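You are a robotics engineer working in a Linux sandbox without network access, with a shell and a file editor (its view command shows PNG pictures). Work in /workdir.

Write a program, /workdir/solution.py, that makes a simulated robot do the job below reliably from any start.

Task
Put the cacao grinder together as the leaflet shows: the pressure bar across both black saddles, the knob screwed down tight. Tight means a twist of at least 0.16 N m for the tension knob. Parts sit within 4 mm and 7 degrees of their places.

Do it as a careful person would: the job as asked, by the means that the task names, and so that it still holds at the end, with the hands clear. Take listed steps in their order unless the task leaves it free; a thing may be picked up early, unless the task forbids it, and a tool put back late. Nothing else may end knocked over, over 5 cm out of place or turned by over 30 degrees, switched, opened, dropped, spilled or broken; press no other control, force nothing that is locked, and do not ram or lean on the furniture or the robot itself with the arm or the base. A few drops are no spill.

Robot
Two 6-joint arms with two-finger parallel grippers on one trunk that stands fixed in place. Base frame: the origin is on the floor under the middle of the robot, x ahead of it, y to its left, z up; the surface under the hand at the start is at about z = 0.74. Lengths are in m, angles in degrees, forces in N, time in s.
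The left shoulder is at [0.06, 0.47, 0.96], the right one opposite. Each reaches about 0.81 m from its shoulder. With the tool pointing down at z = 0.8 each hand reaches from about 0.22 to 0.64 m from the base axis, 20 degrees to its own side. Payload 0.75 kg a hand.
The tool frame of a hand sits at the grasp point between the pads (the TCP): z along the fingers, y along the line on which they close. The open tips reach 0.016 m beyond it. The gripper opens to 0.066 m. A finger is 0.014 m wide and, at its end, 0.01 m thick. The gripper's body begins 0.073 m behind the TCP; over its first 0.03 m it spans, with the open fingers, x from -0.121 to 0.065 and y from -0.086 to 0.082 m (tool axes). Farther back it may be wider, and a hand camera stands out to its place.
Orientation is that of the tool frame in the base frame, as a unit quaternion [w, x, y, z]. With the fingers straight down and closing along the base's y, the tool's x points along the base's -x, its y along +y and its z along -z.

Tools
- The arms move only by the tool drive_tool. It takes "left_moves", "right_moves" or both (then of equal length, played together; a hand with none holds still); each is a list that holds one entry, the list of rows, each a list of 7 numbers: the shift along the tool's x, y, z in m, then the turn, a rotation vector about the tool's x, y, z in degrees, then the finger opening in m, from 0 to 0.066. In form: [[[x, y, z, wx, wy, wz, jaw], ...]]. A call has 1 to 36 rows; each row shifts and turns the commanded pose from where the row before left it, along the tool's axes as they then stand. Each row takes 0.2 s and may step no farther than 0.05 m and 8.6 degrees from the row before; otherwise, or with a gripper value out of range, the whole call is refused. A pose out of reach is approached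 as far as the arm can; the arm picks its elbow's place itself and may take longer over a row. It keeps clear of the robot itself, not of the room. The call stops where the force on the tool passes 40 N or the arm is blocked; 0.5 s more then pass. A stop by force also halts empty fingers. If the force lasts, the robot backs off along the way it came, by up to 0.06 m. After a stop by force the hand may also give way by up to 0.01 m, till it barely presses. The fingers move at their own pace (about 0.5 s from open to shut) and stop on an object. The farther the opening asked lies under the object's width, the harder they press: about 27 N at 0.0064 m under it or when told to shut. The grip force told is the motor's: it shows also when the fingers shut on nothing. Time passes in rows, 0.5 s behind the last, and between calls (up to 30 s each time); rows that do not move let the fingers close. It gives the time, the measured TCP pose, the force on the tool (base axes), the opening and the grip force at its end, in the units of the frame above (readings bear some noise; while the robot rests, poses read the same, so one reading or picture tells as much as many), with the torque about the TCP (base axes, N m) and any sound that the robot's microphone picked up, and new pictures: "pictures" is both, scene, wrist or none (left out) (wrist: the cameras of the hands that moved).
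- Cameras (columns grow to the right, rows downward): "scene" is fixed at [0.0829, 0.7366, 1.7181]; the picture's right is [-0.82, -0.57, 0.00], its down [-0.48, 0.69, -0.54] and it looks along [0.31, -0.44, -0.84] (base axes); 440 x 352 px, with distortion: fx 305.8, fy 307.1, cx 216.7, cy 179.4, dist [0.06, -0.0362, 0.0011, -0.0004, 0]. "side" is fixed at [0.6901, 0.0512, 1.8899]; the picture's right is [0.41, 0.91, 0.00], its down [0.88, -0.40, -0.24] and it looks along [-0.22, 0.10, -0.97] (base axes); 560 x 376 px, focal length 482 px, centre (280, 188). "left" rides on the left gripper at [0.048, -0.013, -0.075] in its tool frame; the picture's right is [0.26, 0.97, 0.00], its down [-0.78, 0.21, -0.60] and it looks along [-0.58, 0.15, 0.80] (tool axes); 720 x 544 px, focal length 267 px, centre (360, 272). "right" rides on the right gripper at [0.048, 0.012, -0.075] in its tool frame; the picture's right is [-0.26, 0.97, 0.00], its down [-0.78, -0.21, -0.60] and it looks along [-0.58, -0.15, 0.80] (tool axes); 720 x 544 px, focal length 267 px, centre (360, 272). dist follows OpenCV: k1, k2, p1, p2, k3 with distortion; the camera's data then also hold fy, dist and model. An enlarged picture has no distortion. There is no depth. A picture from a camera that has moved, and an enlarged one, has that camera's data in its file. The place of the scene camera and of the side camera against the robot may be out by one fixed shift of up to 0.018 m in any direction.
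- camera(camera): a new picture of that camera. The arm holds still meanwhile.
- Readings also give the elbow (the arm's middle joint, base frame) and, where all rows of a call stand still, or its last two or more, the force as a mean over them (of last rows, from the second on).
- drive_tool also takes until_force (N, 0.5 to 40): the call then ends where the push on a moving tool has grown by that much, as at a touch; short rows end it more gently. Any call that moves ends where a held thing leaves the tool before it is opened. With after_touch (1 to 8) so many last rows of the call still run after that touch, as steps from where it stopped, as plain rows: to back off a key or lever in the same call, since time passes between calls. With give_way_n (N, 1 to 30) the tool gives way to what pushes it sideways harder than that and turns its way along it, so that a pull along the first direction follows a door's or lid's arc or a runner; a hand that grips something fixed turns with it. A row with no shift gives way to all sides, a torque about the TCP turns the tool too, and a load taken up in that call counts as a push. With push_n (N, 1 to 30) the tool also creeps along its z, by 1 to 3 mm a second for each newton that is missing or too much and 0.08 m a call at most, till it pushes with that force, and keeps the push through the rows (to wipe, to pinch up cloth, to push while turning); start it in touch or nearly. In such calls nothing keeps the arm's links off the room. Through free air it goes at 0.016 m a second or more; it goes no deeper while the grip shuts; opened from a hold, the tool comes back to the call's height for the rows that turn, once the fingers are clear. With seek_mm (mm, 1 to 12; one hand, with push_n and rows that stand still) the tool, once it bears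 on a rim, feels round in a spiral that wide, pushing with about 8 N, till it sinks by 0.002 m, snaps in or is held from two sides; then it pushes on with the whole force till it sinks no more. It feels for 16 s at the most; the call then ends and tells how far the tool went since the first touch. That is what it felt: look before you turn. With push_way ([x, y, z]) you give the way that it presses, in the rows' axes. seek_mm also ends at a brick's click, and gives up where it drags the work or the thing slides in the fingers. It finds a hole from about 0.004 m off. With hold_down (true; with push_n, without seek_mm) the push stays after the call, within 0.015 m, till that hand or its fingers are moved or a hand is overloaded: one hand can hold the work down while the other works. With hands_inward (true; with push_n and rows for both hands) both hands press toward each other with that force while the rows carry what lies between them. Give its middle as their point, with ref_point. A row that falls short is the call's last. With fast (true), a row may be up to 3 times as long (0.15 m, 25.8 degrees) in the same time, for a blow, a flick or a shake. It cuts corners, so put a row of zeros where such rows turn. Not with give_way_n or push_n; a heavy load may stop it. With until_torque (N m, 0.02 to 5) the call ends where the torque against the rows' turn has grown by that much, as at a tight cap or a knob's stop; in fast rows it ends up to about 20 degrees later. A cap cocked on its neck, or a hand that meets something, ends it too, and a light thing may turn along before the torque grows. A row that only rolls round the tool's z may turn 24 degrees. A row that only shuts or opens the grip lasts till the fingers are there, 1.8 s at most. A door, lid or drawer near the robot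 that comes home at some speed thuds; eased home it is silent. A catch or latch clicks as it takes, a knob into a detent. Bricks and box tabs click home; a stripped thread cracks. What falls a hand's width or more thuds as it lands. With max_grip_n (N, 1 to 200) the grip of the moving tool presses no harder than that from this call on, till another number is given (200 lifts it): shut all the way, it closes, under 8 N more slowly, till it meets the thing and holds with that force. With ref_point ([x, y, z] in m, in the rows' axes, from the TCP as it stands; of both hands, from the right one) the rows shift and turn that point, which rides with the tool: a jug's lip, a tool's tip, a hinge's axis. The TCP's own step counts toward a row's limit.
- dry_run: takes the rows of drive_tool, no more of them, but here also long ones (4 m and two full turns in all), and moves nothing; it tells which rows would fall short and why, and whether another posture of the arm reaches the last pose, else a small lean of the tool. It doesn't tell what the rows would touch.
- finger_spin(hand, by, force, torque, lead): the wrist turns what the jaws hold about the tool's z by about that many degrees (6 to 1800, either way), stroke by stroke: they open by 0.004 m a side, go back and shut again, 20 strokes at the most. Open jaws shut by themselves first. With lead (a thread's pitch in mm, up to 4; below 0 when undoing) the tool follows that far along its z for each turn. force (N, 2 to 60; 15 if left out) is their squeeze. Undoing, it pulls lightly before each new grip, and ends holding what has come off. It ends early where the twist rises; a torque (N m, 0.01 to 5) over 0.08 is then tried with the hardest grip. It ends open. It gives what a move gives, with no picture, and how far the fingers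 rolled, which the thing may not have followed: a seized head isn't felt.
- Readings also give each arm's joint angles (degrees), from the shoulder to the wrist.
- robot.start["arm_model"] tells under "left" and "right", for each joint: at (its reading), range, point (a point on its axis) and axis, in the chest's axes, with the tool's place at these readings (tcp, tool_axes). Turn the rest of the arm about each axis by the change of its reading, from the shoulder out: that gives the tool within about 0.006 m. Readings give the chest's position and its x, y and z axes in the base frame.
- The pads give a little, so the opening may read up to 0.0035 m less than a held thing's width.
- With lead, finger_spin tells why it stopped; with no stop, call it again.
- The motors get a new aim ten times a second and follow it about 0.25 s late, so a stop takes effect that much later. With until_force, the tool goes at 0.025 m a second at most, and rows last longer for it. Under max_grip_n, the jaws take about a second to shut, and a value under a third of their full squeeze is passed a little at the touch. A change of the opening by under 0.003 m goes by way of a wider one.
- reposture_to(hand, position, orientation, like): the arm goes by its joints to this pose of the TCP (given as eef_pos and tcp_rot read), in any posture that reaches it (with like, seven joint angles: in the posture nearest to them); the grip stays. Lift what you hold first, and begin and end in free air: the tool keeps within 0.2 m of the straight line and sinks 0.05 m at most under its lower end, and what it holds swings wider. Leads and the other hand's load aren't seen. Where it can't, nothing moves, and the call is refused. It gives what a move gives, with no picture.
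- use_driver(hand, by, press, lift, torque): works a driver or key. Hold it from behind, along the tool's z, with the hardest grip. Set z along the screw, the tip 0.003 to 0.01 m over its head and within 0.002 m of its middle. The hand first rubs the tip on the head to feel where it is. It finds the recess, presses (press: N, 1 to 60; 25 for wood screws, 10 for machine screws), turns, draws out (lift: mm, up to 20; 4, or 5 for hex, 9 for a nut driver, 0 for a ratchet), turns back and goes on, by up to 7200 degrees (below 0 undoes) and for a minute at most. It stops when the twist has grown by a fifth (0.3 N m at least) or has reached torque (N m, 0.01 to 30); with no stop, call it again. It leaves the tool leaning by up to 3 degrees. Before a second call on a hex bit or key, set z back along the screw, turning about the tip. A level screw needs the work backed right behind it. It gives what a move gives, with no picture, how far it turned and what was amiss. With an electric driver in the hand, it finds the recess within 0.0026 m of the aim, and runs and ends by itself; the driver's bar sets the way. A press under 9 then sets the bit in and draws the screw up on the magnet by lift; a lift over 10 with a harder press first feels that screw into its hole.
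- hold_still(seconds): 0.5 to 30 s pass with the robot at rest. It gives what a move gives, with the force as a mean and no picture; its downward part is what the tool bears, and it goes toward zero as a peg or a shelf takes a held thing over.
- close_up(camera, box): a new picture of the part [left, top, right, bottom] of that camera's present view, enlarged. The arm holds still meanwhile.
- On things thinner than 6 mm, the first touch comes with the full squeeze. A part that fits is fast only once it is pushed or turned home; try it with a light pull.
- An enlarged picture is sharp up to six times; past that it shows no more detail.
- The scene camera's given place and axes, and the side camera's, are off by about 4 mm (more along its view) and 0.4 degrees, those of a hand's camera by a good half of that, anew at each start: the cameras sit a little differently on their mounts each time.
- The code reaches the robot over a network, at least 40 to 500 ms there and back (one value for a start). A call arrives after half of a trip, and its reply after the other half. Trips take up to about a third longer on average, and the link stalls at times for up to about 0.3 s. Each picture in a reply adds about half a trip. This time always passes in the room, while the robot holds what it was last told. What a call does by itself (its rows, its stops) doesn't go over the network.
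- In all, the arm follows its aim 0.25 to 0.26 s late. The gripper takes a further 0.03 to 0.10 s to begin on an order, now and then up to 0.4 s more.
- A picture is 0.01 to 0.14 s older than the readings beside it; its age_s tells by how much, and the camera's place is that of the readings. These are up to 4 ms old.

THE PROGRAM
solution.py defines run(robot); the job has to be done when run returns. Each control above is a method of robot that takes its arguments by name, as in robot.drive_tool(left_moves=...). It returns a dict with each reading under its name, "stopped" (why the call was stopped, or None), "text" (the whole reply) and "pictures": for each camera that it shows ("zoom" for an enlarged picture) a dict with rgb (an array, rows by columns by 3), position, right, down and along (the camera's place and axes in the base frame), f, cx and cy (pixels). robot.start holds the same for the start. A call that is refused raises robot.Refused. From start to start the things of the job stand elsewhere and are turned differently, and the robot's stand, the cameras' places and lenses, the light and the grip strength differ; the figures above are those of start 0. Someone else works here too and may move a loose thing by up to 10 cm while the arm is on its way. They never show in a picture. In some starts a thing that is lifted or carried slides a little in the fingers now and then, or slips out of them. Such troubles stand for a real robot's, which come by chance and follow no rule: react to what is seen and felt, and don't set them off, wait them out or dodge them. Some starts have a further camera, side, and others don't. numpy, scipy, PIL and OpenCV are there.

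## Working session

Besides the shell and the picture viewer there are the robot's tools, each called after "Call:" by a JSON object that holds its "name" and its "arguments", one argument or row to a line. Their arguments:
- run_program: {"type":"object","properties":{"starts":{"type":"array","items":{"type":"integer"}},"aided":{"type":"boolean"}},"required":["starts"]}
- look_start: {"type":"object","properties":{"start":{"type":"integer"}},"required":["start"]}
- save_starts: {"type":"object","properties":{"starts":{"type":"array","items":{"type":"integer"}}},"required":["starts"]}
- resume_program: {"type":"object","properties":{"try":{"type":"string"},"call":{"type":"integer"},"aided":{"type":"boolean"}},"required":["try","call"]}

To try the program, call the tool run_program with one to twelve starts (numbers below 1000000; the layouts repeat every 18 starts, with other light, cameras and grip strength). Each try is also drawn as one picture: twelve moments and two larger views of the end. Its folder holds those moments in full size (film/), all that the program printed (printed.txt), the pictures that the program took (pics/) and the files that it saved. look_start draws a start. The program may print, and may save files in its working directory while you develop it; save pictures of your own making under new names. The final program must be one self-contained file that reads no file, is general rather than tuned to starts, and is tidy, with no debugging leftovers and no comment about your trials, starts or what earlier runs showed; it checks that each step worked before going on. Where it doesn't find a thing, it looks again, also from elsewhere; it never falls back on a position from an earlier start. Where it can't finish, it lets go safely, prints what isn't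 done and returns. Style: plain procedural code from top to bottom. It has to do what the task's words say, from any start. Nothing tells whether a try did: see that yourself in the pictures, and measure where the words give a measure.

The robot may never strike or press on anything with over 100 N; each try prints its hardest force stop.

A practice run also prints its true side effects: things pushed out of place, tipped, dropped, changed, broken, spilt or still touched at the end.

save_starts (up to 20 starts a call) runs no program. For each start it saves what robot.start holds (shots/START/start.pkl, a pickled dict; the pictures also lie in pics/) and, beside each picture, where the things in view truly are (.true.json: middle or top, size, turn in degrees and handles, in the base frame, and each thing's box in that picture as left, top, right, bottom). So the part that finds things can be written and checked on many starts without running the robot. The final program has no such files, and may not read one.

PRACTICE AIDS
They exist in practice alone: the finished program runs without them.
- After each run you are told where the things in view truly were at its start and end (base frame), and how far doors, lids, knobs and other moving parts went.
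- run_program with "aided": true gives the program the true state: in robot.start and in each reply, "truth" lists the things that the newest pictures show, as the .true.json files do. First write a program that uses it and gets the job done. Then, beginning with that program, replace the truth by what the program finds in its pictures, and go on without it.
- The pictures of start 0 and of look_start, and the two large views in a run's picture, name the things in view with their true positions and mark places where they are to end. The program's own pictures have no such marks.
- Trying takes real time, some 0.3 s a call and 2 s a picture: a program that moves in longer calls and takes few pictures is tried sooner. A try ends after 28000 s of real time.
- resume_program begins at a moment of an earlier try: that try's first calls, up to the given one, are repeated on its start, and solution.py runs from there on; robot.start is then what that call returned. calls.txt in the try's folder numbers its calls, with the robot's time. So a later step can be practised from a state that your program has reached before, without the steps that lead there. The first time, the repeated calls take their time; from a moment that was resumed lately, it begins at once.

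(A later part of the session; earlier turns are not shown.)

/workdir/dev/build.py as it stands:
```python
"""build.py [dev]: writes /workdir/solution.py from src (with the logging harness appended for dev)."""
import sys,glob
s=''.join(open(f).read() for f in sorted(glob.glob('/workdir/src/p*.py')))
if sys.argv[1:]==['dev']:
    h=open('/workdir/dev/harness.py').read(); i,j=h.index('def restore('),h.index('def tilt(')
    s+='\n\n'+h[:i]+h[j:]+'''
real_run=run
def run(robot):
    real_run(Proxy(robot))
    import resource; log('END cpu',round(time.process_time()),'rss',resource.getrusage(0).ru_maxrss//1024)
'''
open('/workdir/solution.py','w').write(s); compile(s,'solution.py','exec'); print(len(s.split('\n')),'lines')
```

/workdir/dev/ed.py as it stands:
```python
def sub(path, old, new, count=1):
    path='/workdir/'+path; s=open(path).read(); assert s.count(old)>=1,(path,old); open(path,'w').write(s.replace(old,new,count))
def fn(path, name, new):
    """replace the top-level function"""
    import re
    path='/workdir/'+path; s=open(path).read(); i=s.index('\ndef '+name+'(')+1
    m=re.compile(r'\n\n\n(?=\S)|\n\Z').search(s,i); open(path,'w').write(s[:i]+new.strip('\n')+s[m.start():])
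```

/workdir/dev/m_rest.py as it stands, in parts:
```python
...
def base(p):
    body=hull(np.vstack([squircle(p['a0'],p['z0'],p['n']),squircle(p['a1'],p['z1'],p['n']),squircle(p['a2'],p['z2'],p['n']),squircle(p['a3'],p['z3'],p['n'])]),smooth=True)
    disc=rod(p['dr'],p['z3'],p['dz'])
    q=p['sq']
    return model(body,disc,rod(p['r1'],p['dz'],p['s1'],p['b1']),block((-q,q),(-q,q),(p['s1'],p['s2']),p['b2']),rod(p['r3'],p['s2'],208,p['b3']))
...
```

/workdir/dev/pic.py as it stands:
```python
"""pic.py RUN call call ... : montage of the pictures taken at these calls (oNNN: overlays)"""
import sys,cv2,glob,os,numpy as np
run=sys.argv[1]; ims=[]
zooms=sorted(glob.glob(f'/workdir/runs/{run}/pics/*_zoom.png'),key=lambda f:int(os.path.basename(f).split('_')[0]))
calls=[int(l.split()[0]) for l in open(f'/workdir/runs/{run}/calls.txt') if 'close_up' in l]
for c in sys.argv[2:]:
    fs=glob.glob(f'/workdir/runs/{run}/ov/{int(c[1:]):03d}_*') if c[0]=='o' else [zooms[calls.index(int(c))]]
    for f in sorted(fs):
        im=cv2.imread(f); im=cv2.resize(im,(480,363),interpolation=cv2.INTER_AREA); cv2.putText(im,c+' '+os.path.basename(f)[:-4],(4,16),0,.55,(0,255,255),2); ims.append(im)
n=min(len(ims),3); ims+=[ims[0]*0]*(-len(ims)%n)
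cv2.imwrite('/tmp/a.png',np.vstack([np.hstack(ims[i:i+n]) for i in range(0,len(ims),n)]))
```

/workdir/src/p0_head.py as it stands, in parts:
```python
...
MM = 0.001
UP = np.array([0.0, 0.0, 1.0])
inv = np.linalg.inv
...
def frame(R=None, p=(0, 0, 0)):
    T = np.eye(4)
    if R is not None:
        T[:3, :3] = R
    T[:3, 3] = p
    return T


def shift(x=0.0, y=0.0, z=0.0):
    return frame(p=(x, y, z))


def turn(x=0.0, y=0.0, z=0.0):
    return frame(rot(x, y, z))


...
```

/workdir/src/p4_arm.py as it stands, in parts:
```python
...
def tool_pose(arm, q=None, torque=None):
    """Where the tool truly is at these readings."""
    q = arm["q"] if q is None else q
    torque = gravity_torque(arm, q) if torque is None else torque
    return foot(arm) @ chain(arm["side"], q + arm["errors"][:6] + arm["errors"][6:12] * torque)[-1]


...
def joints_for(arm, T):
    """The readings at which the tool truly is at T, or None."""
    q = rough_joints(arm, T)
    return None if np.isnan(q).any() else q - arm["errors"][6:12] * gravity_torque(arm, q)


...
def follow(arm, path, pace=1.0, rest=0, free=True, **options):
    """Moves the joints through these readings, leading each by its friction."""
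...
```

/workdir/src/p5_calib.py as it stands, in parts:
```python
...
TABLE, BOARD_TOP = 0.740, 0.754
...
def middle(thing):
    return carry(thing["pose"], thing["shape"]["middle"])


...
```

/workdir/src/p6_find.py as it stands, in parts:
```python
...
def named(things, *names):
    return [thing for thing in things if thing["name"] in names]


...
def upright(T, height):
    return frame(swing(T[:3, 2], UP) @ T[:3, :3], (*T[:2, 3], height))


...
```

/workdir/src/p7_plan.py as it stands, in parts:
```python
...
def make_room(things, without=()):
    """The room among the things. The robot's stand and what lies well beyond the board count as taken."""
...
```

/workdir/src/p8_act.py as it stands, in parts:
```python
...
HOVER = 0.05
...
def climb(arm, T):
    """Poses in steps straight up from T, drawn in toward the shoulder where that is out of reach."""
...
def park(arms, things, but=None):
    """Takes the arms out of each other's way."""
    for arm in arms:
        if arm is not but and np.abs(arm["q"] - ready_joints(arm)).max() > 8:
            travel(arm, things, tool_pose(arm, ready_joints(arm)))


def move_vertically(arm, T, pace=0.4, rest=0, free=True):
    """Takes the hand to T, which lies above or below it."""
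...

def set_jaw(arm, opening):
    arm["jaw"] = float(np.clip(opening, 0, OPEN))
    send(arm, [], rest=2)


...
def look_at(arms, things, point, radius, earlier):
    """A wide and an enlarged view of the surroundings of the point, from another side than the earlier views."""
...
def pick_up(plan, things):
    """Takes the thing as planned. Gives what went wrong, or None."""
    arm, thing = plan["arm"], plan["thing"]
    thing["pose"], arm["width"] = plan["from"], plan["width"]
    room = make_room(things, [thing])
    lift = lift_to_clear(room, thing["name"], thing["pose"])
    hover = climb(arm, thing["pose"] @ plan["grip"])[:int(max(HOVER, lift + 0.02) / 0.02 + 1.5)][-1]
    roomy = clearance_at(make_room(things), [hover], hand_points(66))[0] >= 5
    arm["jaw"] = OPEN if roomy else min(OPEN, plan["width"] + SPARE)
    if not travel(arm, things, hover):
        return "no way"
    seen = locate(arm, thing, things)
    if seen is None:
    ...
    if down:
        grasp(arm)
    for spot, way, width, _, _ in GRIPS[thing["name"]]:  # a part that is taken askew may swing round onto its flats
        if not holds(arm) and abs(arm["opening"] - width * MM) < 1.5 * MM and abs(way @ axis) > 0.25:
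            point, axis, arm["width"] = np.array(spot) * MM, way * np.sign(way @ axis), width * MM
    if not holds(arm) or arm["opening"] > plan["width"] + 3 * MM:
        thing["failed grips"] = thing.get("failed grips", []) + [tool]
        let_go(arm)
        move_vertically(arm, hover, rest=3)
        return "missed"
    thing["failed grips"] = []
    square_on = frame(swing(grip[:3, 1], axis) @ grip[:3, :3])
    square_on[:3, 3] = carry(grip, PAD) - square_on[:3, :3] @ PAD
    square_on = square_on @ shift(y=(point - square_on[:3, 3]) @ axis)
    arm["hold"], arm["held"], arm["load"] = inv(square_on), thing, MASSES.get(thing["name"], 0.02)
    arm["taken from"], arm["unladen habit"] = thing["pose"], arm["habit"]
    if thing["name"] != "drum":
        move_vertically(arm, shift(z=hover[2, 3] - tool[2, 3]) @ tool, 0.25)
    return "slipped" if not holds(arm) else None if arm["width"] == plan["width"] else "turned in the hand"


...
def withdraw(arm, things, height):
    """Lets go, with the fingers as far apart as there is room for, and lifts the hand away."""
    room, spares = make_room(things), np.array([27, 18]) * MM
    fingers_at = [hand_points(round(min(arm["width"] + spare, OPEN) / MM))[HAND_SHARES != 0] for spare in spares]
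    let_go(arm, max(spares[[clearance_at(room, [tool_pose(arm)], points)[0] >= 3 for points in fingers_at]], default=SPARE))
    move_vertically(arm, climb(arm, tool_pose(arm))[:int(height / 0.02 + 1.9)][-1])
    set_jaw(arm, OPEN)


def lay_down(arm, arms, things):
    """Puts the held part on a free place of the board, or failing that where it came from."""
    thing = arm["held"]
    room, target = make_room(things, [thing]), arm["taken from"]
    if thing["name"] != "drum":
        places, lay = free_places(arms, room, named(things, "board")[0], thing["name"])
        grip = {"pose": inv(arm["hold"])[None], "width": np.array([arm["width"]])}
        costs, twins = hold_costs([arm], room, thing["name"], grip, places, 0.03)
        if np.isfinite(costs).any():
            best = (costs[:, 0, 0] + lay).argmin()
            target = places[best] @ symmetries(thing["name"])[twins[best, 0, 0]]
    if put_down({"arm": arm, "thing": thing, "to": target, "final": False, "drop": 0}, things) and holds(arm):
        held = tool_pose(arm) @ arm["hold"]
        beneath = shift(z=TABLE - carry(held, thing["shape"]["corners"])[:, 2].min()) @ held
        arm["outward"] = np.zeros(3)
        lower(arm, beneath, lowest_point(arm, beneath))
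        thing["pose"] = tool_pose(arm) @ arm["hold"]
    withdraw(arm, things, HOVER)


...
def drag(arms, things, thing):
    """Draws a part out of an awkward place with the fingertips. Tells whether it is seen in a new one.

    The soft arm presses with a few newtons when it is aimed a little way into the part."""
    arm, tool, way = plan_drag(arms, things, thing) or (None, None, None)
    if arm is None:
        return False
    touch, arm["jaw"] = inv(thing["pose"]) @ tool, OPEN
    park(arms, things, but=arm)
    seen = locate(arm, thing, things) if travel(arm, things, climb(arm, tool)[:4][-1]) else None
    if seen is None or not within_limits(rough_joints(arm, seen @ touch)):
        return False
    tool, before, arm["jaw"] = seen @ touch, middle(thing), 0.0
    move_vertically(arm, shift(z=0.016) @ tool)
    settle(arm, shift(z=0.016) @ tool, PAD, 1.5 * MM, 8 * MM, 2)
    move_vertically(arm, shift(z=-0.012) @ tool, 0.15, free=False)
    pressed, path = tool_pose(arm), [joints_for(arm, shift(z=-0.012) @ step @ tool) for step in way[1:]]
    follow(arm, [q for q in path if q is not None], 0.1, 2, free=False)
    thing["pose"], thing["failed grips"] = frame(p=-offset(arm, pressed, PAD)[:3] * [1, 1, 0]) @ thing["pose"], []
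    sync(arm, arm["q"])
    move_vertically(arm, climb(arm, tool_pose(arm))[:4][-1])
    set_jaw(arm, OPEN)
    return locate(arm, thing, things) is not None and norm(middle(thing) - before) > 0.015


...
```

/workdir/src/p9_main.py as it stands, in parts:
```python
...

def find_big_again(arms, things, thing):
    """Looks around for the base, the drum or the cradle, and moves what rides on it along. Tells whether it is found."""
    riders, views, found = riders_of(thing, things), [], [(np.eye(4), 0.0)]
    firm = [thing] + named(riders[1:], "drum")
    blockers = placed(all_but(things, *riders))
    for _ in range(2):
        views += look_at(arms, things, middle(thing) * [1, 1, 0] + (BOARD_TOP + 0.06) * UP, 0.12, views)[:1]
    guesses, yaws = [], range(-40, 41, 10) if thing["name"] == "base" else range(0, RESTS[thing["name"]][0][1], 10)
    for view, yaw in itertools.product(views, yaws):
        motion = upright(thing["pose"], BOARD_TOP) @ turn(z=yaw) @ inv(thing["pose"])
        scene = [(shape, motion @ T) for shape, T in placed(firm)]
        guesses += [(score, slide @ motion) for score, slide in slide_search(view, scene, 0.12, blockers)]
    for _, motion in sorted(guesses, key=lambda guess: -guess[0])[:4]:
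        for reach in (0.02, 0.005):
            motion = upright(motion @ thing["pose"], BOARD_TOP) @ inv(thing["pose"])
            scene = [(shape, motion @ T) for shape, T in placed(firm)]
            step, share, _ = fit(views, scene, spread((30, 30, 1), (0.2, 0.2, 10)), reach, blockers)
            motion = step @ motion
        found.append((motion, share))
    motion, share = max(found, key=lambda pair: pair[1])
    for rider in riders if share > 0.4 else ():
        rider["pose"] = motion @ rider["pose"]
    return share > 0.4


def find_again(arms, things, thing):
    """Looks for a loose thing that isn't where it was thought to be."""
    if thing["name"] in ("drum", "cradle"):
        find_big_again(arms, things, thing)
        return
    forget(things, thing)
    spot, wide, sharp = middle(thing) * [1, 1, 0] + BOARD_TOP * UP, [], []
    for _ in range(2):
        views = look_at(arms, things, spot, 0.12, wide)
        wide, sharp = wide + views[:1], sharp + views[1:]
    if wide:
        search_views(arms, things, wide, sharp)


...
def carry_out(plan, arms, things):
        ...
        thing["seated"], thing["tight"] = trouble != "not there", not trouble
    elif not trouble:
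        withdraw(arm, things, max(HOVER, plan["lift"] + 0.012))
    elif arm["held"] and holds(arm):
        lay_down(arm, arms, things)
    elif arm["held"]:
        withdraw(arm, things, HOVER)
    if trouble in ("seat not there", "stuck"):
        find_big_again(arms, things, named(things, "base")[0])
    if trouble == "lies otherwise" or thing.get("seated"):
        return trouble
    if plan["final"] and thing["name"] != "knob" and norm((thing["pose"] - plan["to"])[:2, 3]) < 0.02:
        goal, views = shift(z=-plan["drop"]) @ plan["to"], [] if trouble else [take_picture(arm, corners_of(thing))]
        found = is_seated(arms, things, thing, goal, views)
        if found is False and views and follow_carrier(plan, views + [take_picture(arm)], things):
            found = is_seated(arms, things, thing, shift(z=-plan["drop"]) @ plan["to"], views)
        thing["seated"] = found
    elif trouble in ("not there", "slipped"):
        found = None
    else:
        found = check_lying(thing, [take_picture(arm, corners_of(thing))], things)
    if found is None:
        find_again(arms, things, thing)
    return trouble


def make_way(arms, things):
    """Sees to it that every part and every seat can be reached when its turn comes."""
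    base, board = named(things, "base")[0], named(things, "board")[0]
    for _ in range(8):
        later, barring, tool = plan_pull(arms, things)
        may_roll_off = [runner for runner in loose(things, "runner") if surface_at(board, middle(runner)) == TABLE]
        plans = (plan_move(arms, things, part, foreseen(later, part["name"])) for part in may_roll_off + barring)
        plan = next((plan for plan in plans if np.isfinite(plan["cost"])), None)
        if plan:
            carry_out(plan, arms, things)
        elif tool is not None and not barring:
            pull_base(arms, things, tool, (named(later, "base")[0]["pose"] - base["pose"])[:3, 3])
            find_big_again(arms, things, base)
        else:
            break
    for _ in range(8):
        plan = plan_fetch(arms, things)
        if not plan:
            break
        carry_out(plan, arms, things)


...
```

```bash
cd /workdir; python - <<'E'
import sys; sys.path.insert(0,'dev')
from ed import *
sub('src/p8_act.py','''def set_jaw(arm, opening):''','''def rise(arm, height, rest=0):
    """Lifts the hand from where it is by at least this much, or as far as it can."""
    path = [joints_for(arm, T) for T in climb(arm, tool_pose(arm))[1:int(height / 0.02 + 1.9)]]
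    follow(arm, [q for q in path if q is not None], 0.4, rest)


def set_jaw(arm, opening):''')
sub('src/p8_act.py','''    move_vertically(arm, climb(arm, tool_pose(arm))[:int(height / 0.02 + 1.9)][-1])
''','''    rise(arm, height)
''')
sub('src/p8_act.py','''    move_vertically(arm, climb(arm, tool_pose(arm))[:4][-1])
''','''    rise(arm, HOVER)
''')
sub('src/p8_act.py','''        move_vertically(arm, hover, rest=3)
''','''        rise(arm, hover[2, 3] - tool[2, 3], rest=3)
''')
sub('src/p8_act.py','''    arm["taken from"], arm["unladen habit"] = thing["pose"], arm["habit"]''','''    thing["taken from"], arm["unladen habit"] = thing["pose"], arm["habit"]''')
sub('src/p8_act.py','''make_room(things, [thing]), arm["taken from"]''','''make_room(things, [thing]), thing["taken from"]''')
sub('src/p9_main.py','''def find_big_again(arms, things, thing):
    """Looks around for the base, the drum or the cradle, and moves what rides on it along. Tells whether it is found."""
''','''def find_big_near(arms, things, thing, spot):
    """Looks around the spot for a big thing, and moves what rides on it along. Tells whether it is found."""
''')
sub('src/p9_main.py','''look_at(arms, things, middle(thing) * [1, 1, 0] + (BOARD_TOP + 0.06) * UP, 0.12, views)[:1]''','''look_at(arms, things, np.r_[spot[:2], BOARD_TOP + 0.06], 0.12, views)[:1]''')
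sub('src/p9_main.py','''        motion = upright(thing["pose"], BOARD_TOP) @ turn(z=yaw) @ inv(thing["pose"])
''','''        motion = upright(frame(thing["pose"][:3, :3], spot), BOARD_TOP) @ turn(z=yaw) @ inv(thing["pose"])
''')
sub('src/p9_main.py','''def find_again(arms, things, thing):''','''def find_big_again(arms, things, thing):
    """Looks for the base, the drum or the cradle where it should be, where it was taken and then all along the board."""
    poses = [thing[key] for key in ("pose", "taken from") if key in thing]
    poses += [named(things, "board")[0]["pose"] @ shift(x=x) for x in (0.3, 0.1, -0.1, -0.3)]
    return any(find_big_near(arms, things, thing, T[:3, 3]) for T in poses)


def find_again(arms, things, thing):''')
sub('src/p9_main.py','''        thing["seated"] = found
''','''        if found is False and thing["name"] == "drum" and abs((thing["pose"] - goal)[2, 3]) < 4 * MM:
            slid, found = frame(p=(thing["pose"] - goal)[:3, 3] * [1, 1, 0]), True  # it is on the shaft, so the base has slid
            thing["pose"], thing["seated"], base["pose"] = slid @ goal, True, slid @ base["pose"]
            find_big_again(arms, things, base)
        thing["seated"] = found
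''')
sub('src/p9_main.py','''    arm, thing = plan["arm"], plan["thing"]
    park(arms, things, but=arm)
    trouble = pick_up''','''    arm, thing, base = plan["arm"], plan["thing"], named(things, "base")[0]
    park(arms, things, but=arm)
    trouble = pick_up''')
sub('src/p9_main.py','''        find_big_again(arms, things, named(things, "base")[0])
''','''        find_big_again(arms, things, base)
''')
E
sed -n '/^def find_big_near/,/^def find_again/p;/^def carry_out/,/^def make_way/p' src/p9_main.py; sed -n '/PLAN ring/,$p' runs/053_start113/log.txt | sed -n '/PLAN scraper/,/DRAGGED/p' | cut -c1-160 | head -80
```

```text
def find_big_near(arms, things, thing, spot):
    """Looks around the spot for a big thing, and moves what rides on it along. Tells whether it is found."""
    riders, views, found = riders_of(thing, things), [], [(np.eye(4), 0.0)]
    firm = [thing] + named(riders[1:], "drum")
    blockers = placed(all_but(things, *riders))
    for _ in range(2):
        views += look_at(arms, things, np.r_[spot[:2], BOARD_TOP + 0.06], 0.12, views)[:1]
    guesses, yaws = [], range(-40, 41, 10) if thing["name"] == "base" else range(0, RESTS[thing["name"]][0][1], 10)
    for view, yaw in itertools.product(views, yaws):
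        motion = upright(frame(thing["pose"][:3, :3], spot), BOARD_TOP) @ turn(z=yaw) @ inv(thing["pose"])
        scene = [(shape, motion @ T) for shape, T in placed(firm)]
        guesses += [(score, slide @ motion) for score, slide in slide_search(view, scene, 0.12, blockers)]
    for _, motion in sorted(guesses, key=lambda guess: -guess[0])[:4]:
        for reach in (0.02, 0.005):
            motion = upright(motion @ thing["pose"], BOARD_TOP) @ inv(thing["pose"])
            scene = [(shape, motion @ T) for shape, T in placed(firm)]
            step, share, _ = fit(views, scene, spread((30, 30, 1), (0.2, 0.2, 10)), reach, blockers)
            motion = step @ motion
        found.append((motion, share))
    motion, share = max(found, key=lambda pair: pair[1])
    for rider in riders if share > 0.4 else ():
        rider["pose"] = motion @ rider["pose"]
    return share > 0.4


def find_big_again(arms, things, thing):
    """Looks for the base, the drum or the cradle where it should be, where it was taken and then all along the board."""
    poses = [thing[key] for key in ("pose", "taken from") if key in thing]
    poses += [named(things, "board")[0]["pose"] @ shift(x=x) for x in (0.3, 0.1, -0.1, -0.3)]
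    return any(find_big_near(arms, things, thing, T[:3, 3]) for T in poses)


def find_again(arms, things, thing):
def carry_out(plan, arms, things):
    """Makes one planned move, and keeps track of the part whatever becomes of it. Gives what went wrong, or None."""
    arm, thing, base = plan["arm"], plan["thing"], named(things, "base")[0]
    park(arms, things, but=arm)
    trouble = pick_up(plan, things) or put_down(plan, things)
    if not trouble and plan["final"] and thing["name"] == "knob":
        trouble = screw_down(arms, arm, thing, things)
        thing["seated"], thing["tight"] = trouble != "not there", not trouble
    elif not trouble:
        withdraw(arm, things, max(HOVER, plan["lift"] + 0.012))
    elif arm["held"] and holds(arm):
        lay_down(arm, arms, things)
    elif arm["held"]:
        withdraw(arm, things, HOVER)
    if trouble in ("seat not there", "stuck"):
        find_big_again(arms, things, base)
    if trouble == "lies otherwise" or thing.get("seated"):
        return trouble
    if plan["final"] and thing["name"] != "knob" and norm((thing["pose"] - plan["to"])[:2, 3]) < 0.02:
        goal, views = shift(z=-plan["drop"]) @ plan["to"], [] if trouble else [take_picture(arm, corners_of(thing))]
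        found = is_seated(arms, things, thing, goal, views)
        if found is False and views and follow_carrier(plan, views + [take_picture(arm)], things):
            found = is_seated(arms, things, thing, shift(z=-plan["drop"]) @ plan["to"], views)
        if found is False and thing["name"] == "drum" and abs((thing["pose"] - goal)[2, 3]) < 4 * MM:
            slid, found = frame(p=(thing["pose"] - goal)[:3, 3] * [1, 1, 0]), True  # it is on the shaft, so the base has slid
            thing["pose"], thing["seated"], base["pose"] = slid @ goal, True, slid @ base["pose"]
            find_big_again(arms, things, base)
        thing["seated"] = found
    elif trouble in ("not there", "slipped"):
        found = None
    else:
        found = check_lying(thing, [take_picture(arm, corners_of(thing))], things)
    if found is None:
        find_again(arms, things, thing)
    return trouble


def make_way(arms, things):
[1008 1734] PLAN scraper right 8.5 relay tilt 11 11 w 42 from [ 623. -261.  745.] to [431. -16. 759.] cpu 341
[1010 1743]   travel left True [ 1.5 -0.1 -1.3] [0.2 0.3 0.4] q [  0. -22. 104.  -0.  98.   1.]
[1012 1748]   order moved [1.2 0.1 0.6]
[1012 1748]   travel right True [-1.5  1.1  3. ] [ 0.2  0.2 -0.2] q [ 16.  50.  58.   5.  70. 120.]
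[1014 1750]   lying scraper [-0.2 -0.3  0. ] [-0.  -0.   0.1] vs flat [-0.1  0.   0. ] [-0.  0. -0.] 0.77
[1015 1752]    vert z 773.6 [-1.1 -1.2 -1.2] F [3.5, 0.4, 3.3] w 51.0 lag [ 0.1 -0.3  0.1  0.  -0.2  0.1]
[1016 1753]   settle [-1.1 -1.2 -1.2] -> [-0.3 -0.2 -1.8] [0.3 0.1 0.1] 1
[1017 1754]    vert z 759.1 [ 1.3 -0.4  2. ] F [0.5, 0.1, 4.0] w 51.0 lag [ 0.  -0.1 -0.4  0.1 -0.  -0.1]
[1023 1761]   settle [ 1.3 -0.4  3.5] -> [ 1.3 -1.   1.7] [0.5 0.1 0.1] 6
[1025 1764]   jaw 0  [(42.0, 5.7), (41.1, 31.4)]
[1026 1767]    vert z 818.0 [-0.3 -2.4 -2.9] F [-2.4, -1.7, -5.6] w 41.1 lag [ 0.  -3.3 -0.1 -0.1 -0.2  0.4]
[1026 1767]  pick None
[1029 1779]   order moved [-0.4 -0.5 -1.4]
[1029 1779]   travel right True [ 1.2 -1.9 -2.1] [-0.2 -0.1 -0.5] q [  58.   51.   64.  -16.   63. -119.]
[1031 1781]   crept [-0.3 -0.1 -0.5]
[1031 1781]   refit scraper [-0.3  0.5 -1.3] [0.5 1.7 0.2] 0.8
[1031 1781]   hold change (tool axes) [-0.4 -0.3  0.4] [ 0.6 -1.7 -0.1] True
[1031 1781]  over None
[1032 1782]    vert z 781.5 [ 0.8  0.2 -0.7] F [1.7, 3.9, 2.8] w 41.0 lag [ 0.1 -0.3 -0.8 -0.   0.5 -0.2]
[1033 1783]    vert z 776.5 [-0.5 -0.8 -0.7] F [-0.7, -0.6, 2.8] w 41.0 lag [ 0.  -0.2 -0.8 -0.2  0.4  0. ]
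[1034 1784]    vert z 773.5 [-0.1 -1.6  0.6] F [-0.6, 1.2, 3.9] w 41.0 lag [ 0.   0.1 -0.8  0.1  0.4  0. ]
[1034 1784]   lower [-0.1 -1.6  0.6 -0.1 -0.   0.1] F [-0.6, 1.2, 3.9]
[1035 1786]   jaw 69.0 65.5 0.1
[1036 1788]    vert z 833.0 [-0.9 -1.4 -0.7] F [-1.0, -1.5, -6.2] w 65.6 lag [-0.1 -2.9 -0.5  0.2  0.  -0.4]
[1037 1789]   jaw 66.0 65.6 0.1
[1043 1793]   crept [0.2 1.  2.3]
[1043 1793]   lying scraper [ 1.  -0.5 -0. ] [-0.   0.   0.3] vs flat [0. 0. 0.] [ 0. -0. -0.] 0.82
[1043 1793] DONE scraper   [419, -20, 759, 85, 90.0]
[1043 1793] PLAN scraper left 3.1 final tilt -41 45 w 42 from [432. -16. 759.] to [485. 229. 881.] cpu 345
[1045 1803]   travel right True [ 1.8 -0.1 -0.4] [-0.1  0.3  0.2] q [  0. -21. 104.  -0.  98.  -0.]
[1047 1810]   travel left True [-0.9 -0.9  0.6] [-0.1  0.1 -0. ] q [ 68.  48.  68. -47.  60.  94.]
[1051 1813]   crept [-0.   0.3 -1.2]
[1051 1813]   lying scraper [ 0.9  0.7 -0.6] [-0.  0. -0.] vs flat [ 0.   0.  -0.6] [ 0. -0.  0.] 0.73
[1052 1814]    vert z 790.3 [ 1.  -1.2  1.7] F [-6.1, 13.9, 4.4] w 50.5 lag [ 0.  -0.4 -0.6 -0.6 -0.3  0.2]
[1053 1815]   settle [ 1.  -1.2  1.7] -> [ 0.4 -1.2  0.2] [-0.2  0.   0.1] 1
[1054 1817]    vert z 775.8 [ 0.4 -0.8  0.9] F [-5.4, 12.9, 3.7] w 50.5 lag [ 0.  -0.4 -0.6 -0.6 -0.2  0.5]
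[1055 1818]   settle [ 0.4 -0.8  2.4] -> [ 0.  -0.4  0.2] [-0.4  0.1  0.3] 1
[1057 1821]   jaw 0  [(41.6, 8.2), (40.7, 31.9)]
[1058 1824]    vert z 835.3 [-0.   0.8 -2.8] F [-0.1, 0.8, -6.6] w 40.7 lag [ 0.  -3.2 -0.5 -0.4  0.2  0.1]
[1058 1824]  pick None
[1060 1833]   order moved [-0.1 -0.2 -2.2]
[1060 1833]   travel left True [-2.5  0.3 -5.4] [0.6 0.6 0.2] q [13. 16. 94. 47. 68. 91.]
[1062 1834]   refit scraper [-0.   1.4  0.2] [-0.4  0.  -0.1] 0.77
[1062 1834]   hold change (tool axes) [-1.  -0.1 -1.2] [-0.1  0.3  0.1] True
[1064 1836]   carrier cradle [ 0.  -0.9  0.3] [-0.1 -0.3 -0.5] True
[1064 1836]  over None
[1065 1838]    vert z 992.4 [-1.8  0.4 -1.2] F [-2.1, 0.7, -1.6] w 40.7 lag [ 0.  -1.1 -0.6  0.3 -0.2 -0. ]
[1066 1839]    vert z 987.4 [ 0.1  0.1 -1.5] F [2.6, 0.9, 3.3] w 40.7 lag [-0.  -0.1 -0.1  0.5  0.1 -0.3]
[1066 1839]   settle [-0.2  0.2 -1.5] -> [-0.2  0.2 -1.5] [0.1 0.3 0.2] 0
[1067 1840]    vert z 976.9 [-0.6  0.4  1. ] F [1.1, 0.3, 5.6] w 40.7 lag [ 0.   0.1 -0.1  0.6 -0.1 -0.7]
[1068 1841]    vert z 968.9 [-0.7 -0.7 -0.8] F [2.7, 0.4, 4.4] w 40.7 lag [-0.  -0.1 -0.2  0.2 -0.1  0.2]
[1069 1842]    vert z 959.1 [-0.6 -0.6  0.3] F [1.6, -1.6, 4.4] w 40.7 lag [-0.  -0.1 -0.2  0.2 -0.2  0.3]
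[1070 1843]    vert z 950.4 [ 0.4  0.1 -0.7] F [2.5, -0.7, 3.8] w 40.7 lag [ 0.  -0.3  0.1  0.5 -0.4 -0.3]
[1071 1844]    vert z 940.7 [-0.1  1.1  0.2] F [1.4, -0.6, 4.1] w 40.7 lag [ 0.1 -0.  -0.1  0.6 -0.2 -0.3]
[1072 1845]    vert z 931.9 [-0.1 -0.  -0.1] F [0.2, -0.2, 3.5] w 40.7 lag [-0.1 -0.1  0.   0.7 -0.2 -0.3]
[1073 1846]    vert z 922.8 [0.3 1.1 0.2] F [2.5, -1.0, 4.3] w 40.7 lag [ 0.1 -0.1 -0.   0.7 -0.3 -0.4]
[1074 1848]    vert z 920.4 [ 0.3 -0.1  1.9] F [-2.1, 2.0, 6.7] w 40.7 lag [ 0.1  0.1 -0.1  0.4 -0.3 -0.4]
[1074 1848]   lower [ 0.3 -0.4  1.9 -0.2 -0.1  0.2] F [-2.1, 2.0, 6.7]
[1074 1848]  home 0.5
[1075 1849]   jaw 69.0 65.5 0.0
[1076 1851]    vert z 1002.4 [-2.3  1.   0.8] F [0.1, -0.4, -6.7] w 65.7 lag [ 0.  -2.1 -0.9  0.1  0.   0.2]
[1077 1852]   jaw 66.0 65.7 0.0
[1083 1856]   crept [ 0.4 -0.2  2. ]
[1083 1856]   refit scraper [0.7 0.3 0.3] [ 0.  -1.   1.1] 0.8
[1083 1856]  is_seated True
[1083 1856] DONE scraper  seated [472, 224, 881, 0, -175.0]
[1083 1856] CHECKPOINT 1083 {'step': 8}
[1083 1856] PLAN scraper right 16.3 relay tilt 12 -2 w 45 from [ 603. -209.  752.] to [371. -31. 759.] cpu 351
[1085 1864]   travel left True [ 1.7 -0.3 -1.1] [-0.   0.1  0.3] q [  0. -22. 104.   0.  97.   0.]
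[1087 1869]   travel right True [-0.1 -1.5  1.1] [-0.1  0.1  0.2] q [ 23.  45.  67.   5.  63. 141.]
[1089 1871]   lying scraper [-0.2 -1.3  5.6] [8.4 7.4 1.8] vs flat [ 0. -0. -0.] [ 0.  0. -0.] 0.71
[1089 1871]  pick lies otherwise
[1089 1871] TROUBLE scraper lies otherwise  [588, -212, 758, 97, -52.0]
[1089 1871] PLAN scraper right 9.3 relay tilt 18 -4 w 42 from [ 602. -209.  758.] to [371. -31. 759.] cpu 354
[1091 1876]   travel right True [-0.3 -0.7  2.3] [-0.2 -0.2  0. ] q [ 20.  51.  56.  14.  76. 156.]
[1093 1878]   lying scraper [ 0.  -0.2  1.1] [2.9 0.6 0.4] vs flat [0. 0. 0.] [ 0. -0.  0.] 0.81
[1094 1880]    vert z 780.6 [-4.4 -0.7 -1.2] F [3.2, 0.9, 5.5] w 51.0 lag [-0.1  0.1 -0.6  0.3  0.2 -0.1]
[1095 1881]   settle [-4.4 -0.7 -1.2] -> [-0.7 -0.6 -1.8] [-0.  -0.4  0.1] 1
[1096 1882]    vert z 766.1 [-0.7 -0.2  2.8] F [-20.2, -7.1, 11.2] w 50.0 lag [ 0.1  0.3 -0.4  0.  -0.3 -0.6]
[1097 1884]   settle [-0.7 -0.2  4.3] -> [-0.4 -0.6  4.1] [ 0.1  0.5 -0.6] 1
```

```bash
cd /workdir; sed -n '/^\[1097 /,/DRAGGED/p' runs/053_start113/log.txt | cut -c1-150 | grep -v "travel\|crept\|order moved" | head -70; python dev/pic.py 053_start113 o1093 o1120 o1124
```

```text
[1097 1884]   settle [-0.7 -0.2  4.3] -> [-0.4 -0.6  4.1] [ 0.1  0.5 -0.6] 1
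[1100 1890]   jaw 0  [(0.1, 25.4), (0.1, 26.1)]
[1101 1891]   jaw 51.0 50.9 0.0
[1102 1894]    vert z 824.9 [ 0.9 -1.6  1. ] F [-2.0, -1.4, -5.7] w 50.9 lag [ 0.1 -2.8 -0.5  0.2  0.1  0. ]
[1102 1894]  pick missed
[1114 1904]   look_at [ 602. -209.  754.] 120 2
[1120 1910]   look_at [ 602. -209.  754.] 120 2
[1120 1910] FOUND ['scra [ 675 -240] 0.76'] missing []
[1120 1910] TROUBLE scraper missed  [660, -243, 745, 85, -92.0]
[1120 1910] PLAN scraper right 11.7 relay tilt 18 18 w 42 from [ 675. -240.  745.] to [431. -16. 759.] cpu 359
[1127 1926]   lying scraper [ 0.6 -0.1 -0. ] [ 0. -0. -0.] vs flat [0.1 0.1 0. ] [-0.  0.  0.] 0.83
[1128 1928]    vert z 776.6 [-2.8 -2.1 -3.7] F [-2.7, -0.4, 6.7] w 50.6 lag [ 0.  -0.2 -0.2 -0.2 -0.3 -0. ]
[1129 1929]   settle [-2.8 -2.1 -3.7] -> [-0.3 -0.4 -1. ] [ 0.   0.  -0.1] 1
[1130 1931]    vert z 762.1 [ 1.4 -0.1 10.9] F [-16.6, -8.1, 16.4] w 50.3 lag [-0.   1.  -0.5  0.  -0.7  0.2]
[1130 1931]   settle [ 1.4 -0.1 12.4] -> [ 1.4 -0.1 12.4] [-0.  -0.4  0.1] 0
[1132 1933]    vert z 776.6 [1.  0.  0.8] F [12.4, 5.4, -6.4] w 50.9 lag [ 0.  -2.9 -0.3 -0.   0.2 -0. ]
[1132 1933]   settle [1.  0.  0.8] -> [1.  0.  0.8] [ 0.1 -0.2 -0. ] 0
[1133 1935]    vert z 762.1 [ 0.9  1.1 10.8] F [-28.6, -13.7, 16.9] w 50.1 lag [-0.1  0.7  0.1 -0.1 -1.3  0.7]
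[1133 1935]   settle [ 0.9  1.1 12.3] -> [ 0.9  1.1 12.3] [-0.2 -0.1  0.6] 0
[1135 1937]    vert z 776.6 [-0.2 -0.5  0.1] F [11.0, 5.4, -6.9] w 50.9 lag [-0.  -2.8 -0.6  0.1  0.2 -0.1]
[1135 1937]   settle [-0.2 -0.5  0.1] -> [-0.2 -0.5  0.1] [-0.  -0.  -0.1] 0
[1136 1940]    vert z 762.1 [ 1.9  0.  10.8] F [-8.8, -3.2, 16.8] w 50.1 lag [-0.   1.  -0.6 -0.  -0.4  0.5]
[1136 1940]   settle [ 1.9  0.  12.3] -> [ 1.9  0.  12.3] [ 0.1 -0.6  0.3] 0
[1138 1942]   jaw 51.0 51.0 0.1
[1139 1944]    vert z 821.0 [-2.2 -0.6 -2.6] F [0.0, 0.0, -6.6] w 51.0 lag [ 0.  -2.8 -1.2 -0.1  0.3  0. ]
[1139 1944]  pick missed
[1145 1948]   lying scraper [-0.1  0.1  0. ] [0. 0. 0.] vs flat [0.1 0.1 0. ] [ 0. -0.  0.] 0.84
[1145 1948] TROUBLE scraper missed  [660, -243, 745, 85, -92.0]
[1145 1948] PLAN scraper right 11.9 relay tilt -26 -26 w 42 from [ 675. -240.  745.] to [371. -31. 759.] cpu 362
[1149 1959]   lying scraper [-0.7 -0.9 -0.6] [-0.  -0.  -0.1] vs flat [ 0.   0.  -0.6] [-0.  0.  0.] 0.82
[1150 1961]    vert z 779.2 [-3.  -1.8 -4.9] F [-12.3, -5.7, 4.5] w 51.1 lag [-0.1 -0.4 -0.6 -0.1 -0.5  0.3]
[1152 1963]   settle [-3.  -1.8 -4.9] -> [-0.4  0.3 -0.2] [0. 0. 0.] 2
[1153 1965]    vert z 764.7 [2.2 0.9 8.2] F [-21.3, -10.5, 11.4] w 50.6 lag [-0.1  0.4 -0.9  0.1 -0.5  0.2]
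[1154 1966]   settle [2.2 0.9 9.7] -> [2.9 1.2 9.7] [-0.1 -0.9  0.6] 1
[1156 1968]    vert z 779.2 [-1.3 -0.8 -3.8] F [-1.9, -1.1, -5.8] w 51.1 lag [-0.  -3.4  0.1 -0.2 -0.5  0.2]
[1158 1971]   settle [-1.3 -0.8 -3.8] -> [ 0.5 -0.3  1.8] [-0.1  0.3 -0.2] 2
[1159 1972]    vert z 764.7 [3.8 1.5 8.1] F [-11.8, -6.0, 9.1] w 51.0 lag [-0.   0.1 -0.4 -0.2 -0.7  0.3]
[1161 1974]   settle [3.8 1.5 9.6] -> [4.6 1.6 9.7] [-0.  -0.4  0.1] 2
[1163 1976]    vert z 779.2 [3.4 2.5 6.2] F [16.9, 9.0, -5.3] w 51.0 lag [-0.  -2.8 -0.2 -0.4  0.2  0.4]
[1164 1978]   settle [3.4 2.5 6.2] -> [0.9 0.5 0.8] [ 0.1 -0.1  0.2] 1
[1165 1979]    vert z 764.7 [2.8 1.  8.1] F [-21.7, -10.4, 12.9] w 50.3 lag [ 0.   0.1 -0.2 -0.6 -1.1  1.1]
[1167 1981]   settle [2.8 1.  9.6] -> [4.  1.9 9.5] [ 0.3 -0.6 -0.3] 2
[1169 1983]   jaw 51.0 51.0 0.0
[1170 1986]    vert z 824.2 [1.7 0.3 2.7] F [1.9, -0.5, -5.1] w 51.0 lag [-0.1 -2.8 -0.9 -0.   0.3 -0.1]
[1170 1986]  pick missed
[1176 1990]   lying scraper [ 0.9  0.  -0. ] [ 0.  0. -0.] vs flat [ 0. -0.  0.] [-0.  0.  0.] 0.83
[1176 1990] TROUBLE scraper missed  [660, -243, 745, 85, -92.0]
[1176 1990] CHECKPOINT 1176 {'step': 8}
[1176 1990] DRAG PLAN scraper [ 675. -241.  745.] ('right', -25, array([-3., -9., 64.]), [[-39.0, -10.0], [-39.0, -10.0]])
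[1180 2002]   lying scraper [-1.   0.  -0.5] [-0.   0.   0.1] vs flat [ 0.   0.  -0.5] [-0. -0.  0.] 0.81
[1181 2004]    vert z 787.8 [ 1.1 -1.4 -2.4] F [-0.2, 0.1, 5.0] w 0.2 lag [ 0.1 -0.7  0.   0.1 -0.3 -0. ]
[1182 2005]   settle [ 1.1 -1.4 -2.4] -> [ 0.5 -0.3 -2.9] [-0.   0.2  0.1] 1
[1183 2007]    vert z 759.8 [ 6.6  2.4 13.4] F [-7.5, -3.4, 10.6] w 0.2 lag [-0.1  0.4 -0.3  0.4 -0.2 -0.6]
[1184 2012]   dragged True [ 5.8  2.  13.5] [ 0.6 -1.4 -0.2] [-4.5, -2.6, 3.9]
[1186 2015]    vert z 832.8 [ 0.3 -0.2 -0.5] F [-0.8, -1.4, -6.0] w 0.2 lag [-0.  -2.9 -0.5 -0.1 -0.3  0.2]
[1187 2016]   jaw 66.0 65.6 0.1
[1193 2021]   lying scraper [ 7.2  1.9 -0.4] [ 0.  -0.  -0.1] vs flat [ 0.   0.  -0.4] [-0. -0.  0.] 0.82
[1193 2021] DRAGGED True [ 642. -250.  745.] [627, -252, 745, 85, -92.0]
```

View /tmp/a.png

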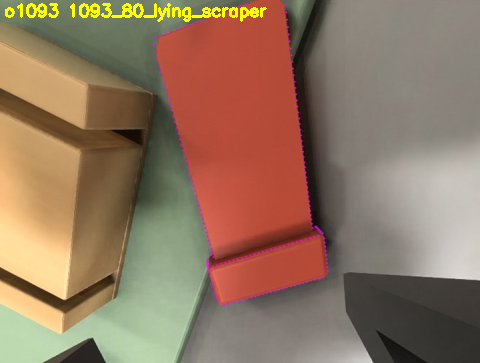

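```bash
cd /workdir; python dev/lint.py; python dev/build.py dev; wc -l solution.py src/*.py; ls runs | tail -8
```

```text
unused top ['run'] dupes []
shadows solve ['rise']
shadows forearm_clearance ['rise']
default never given move_vertically rest
keys once ['down', 'along', 'position', 'cx', 'cy', 'stopped', 'ij', 'stable', 'zoom', 'turned in the hand', 'not carried', 'jammed', 'not tight', 'not found', 'out of reach']
long []
2961 lines
  2960 solution.py
    63 src/p0_head.py
   138 src/p1_shape.py
    65 src/p2_parts.py
   215 src/p3_fit.py
   239 src/p4_arm.py
   112 src/p5_calib.py
   429 src/p6_find.py
   497 src/p7_plan.py
   673 src/p8_act.py
   309 src/p9_main.py
  5700 total
052_start142
052_start160
052_start178
053_start111
053_start112
053_start113
053_start114
053_start115
```

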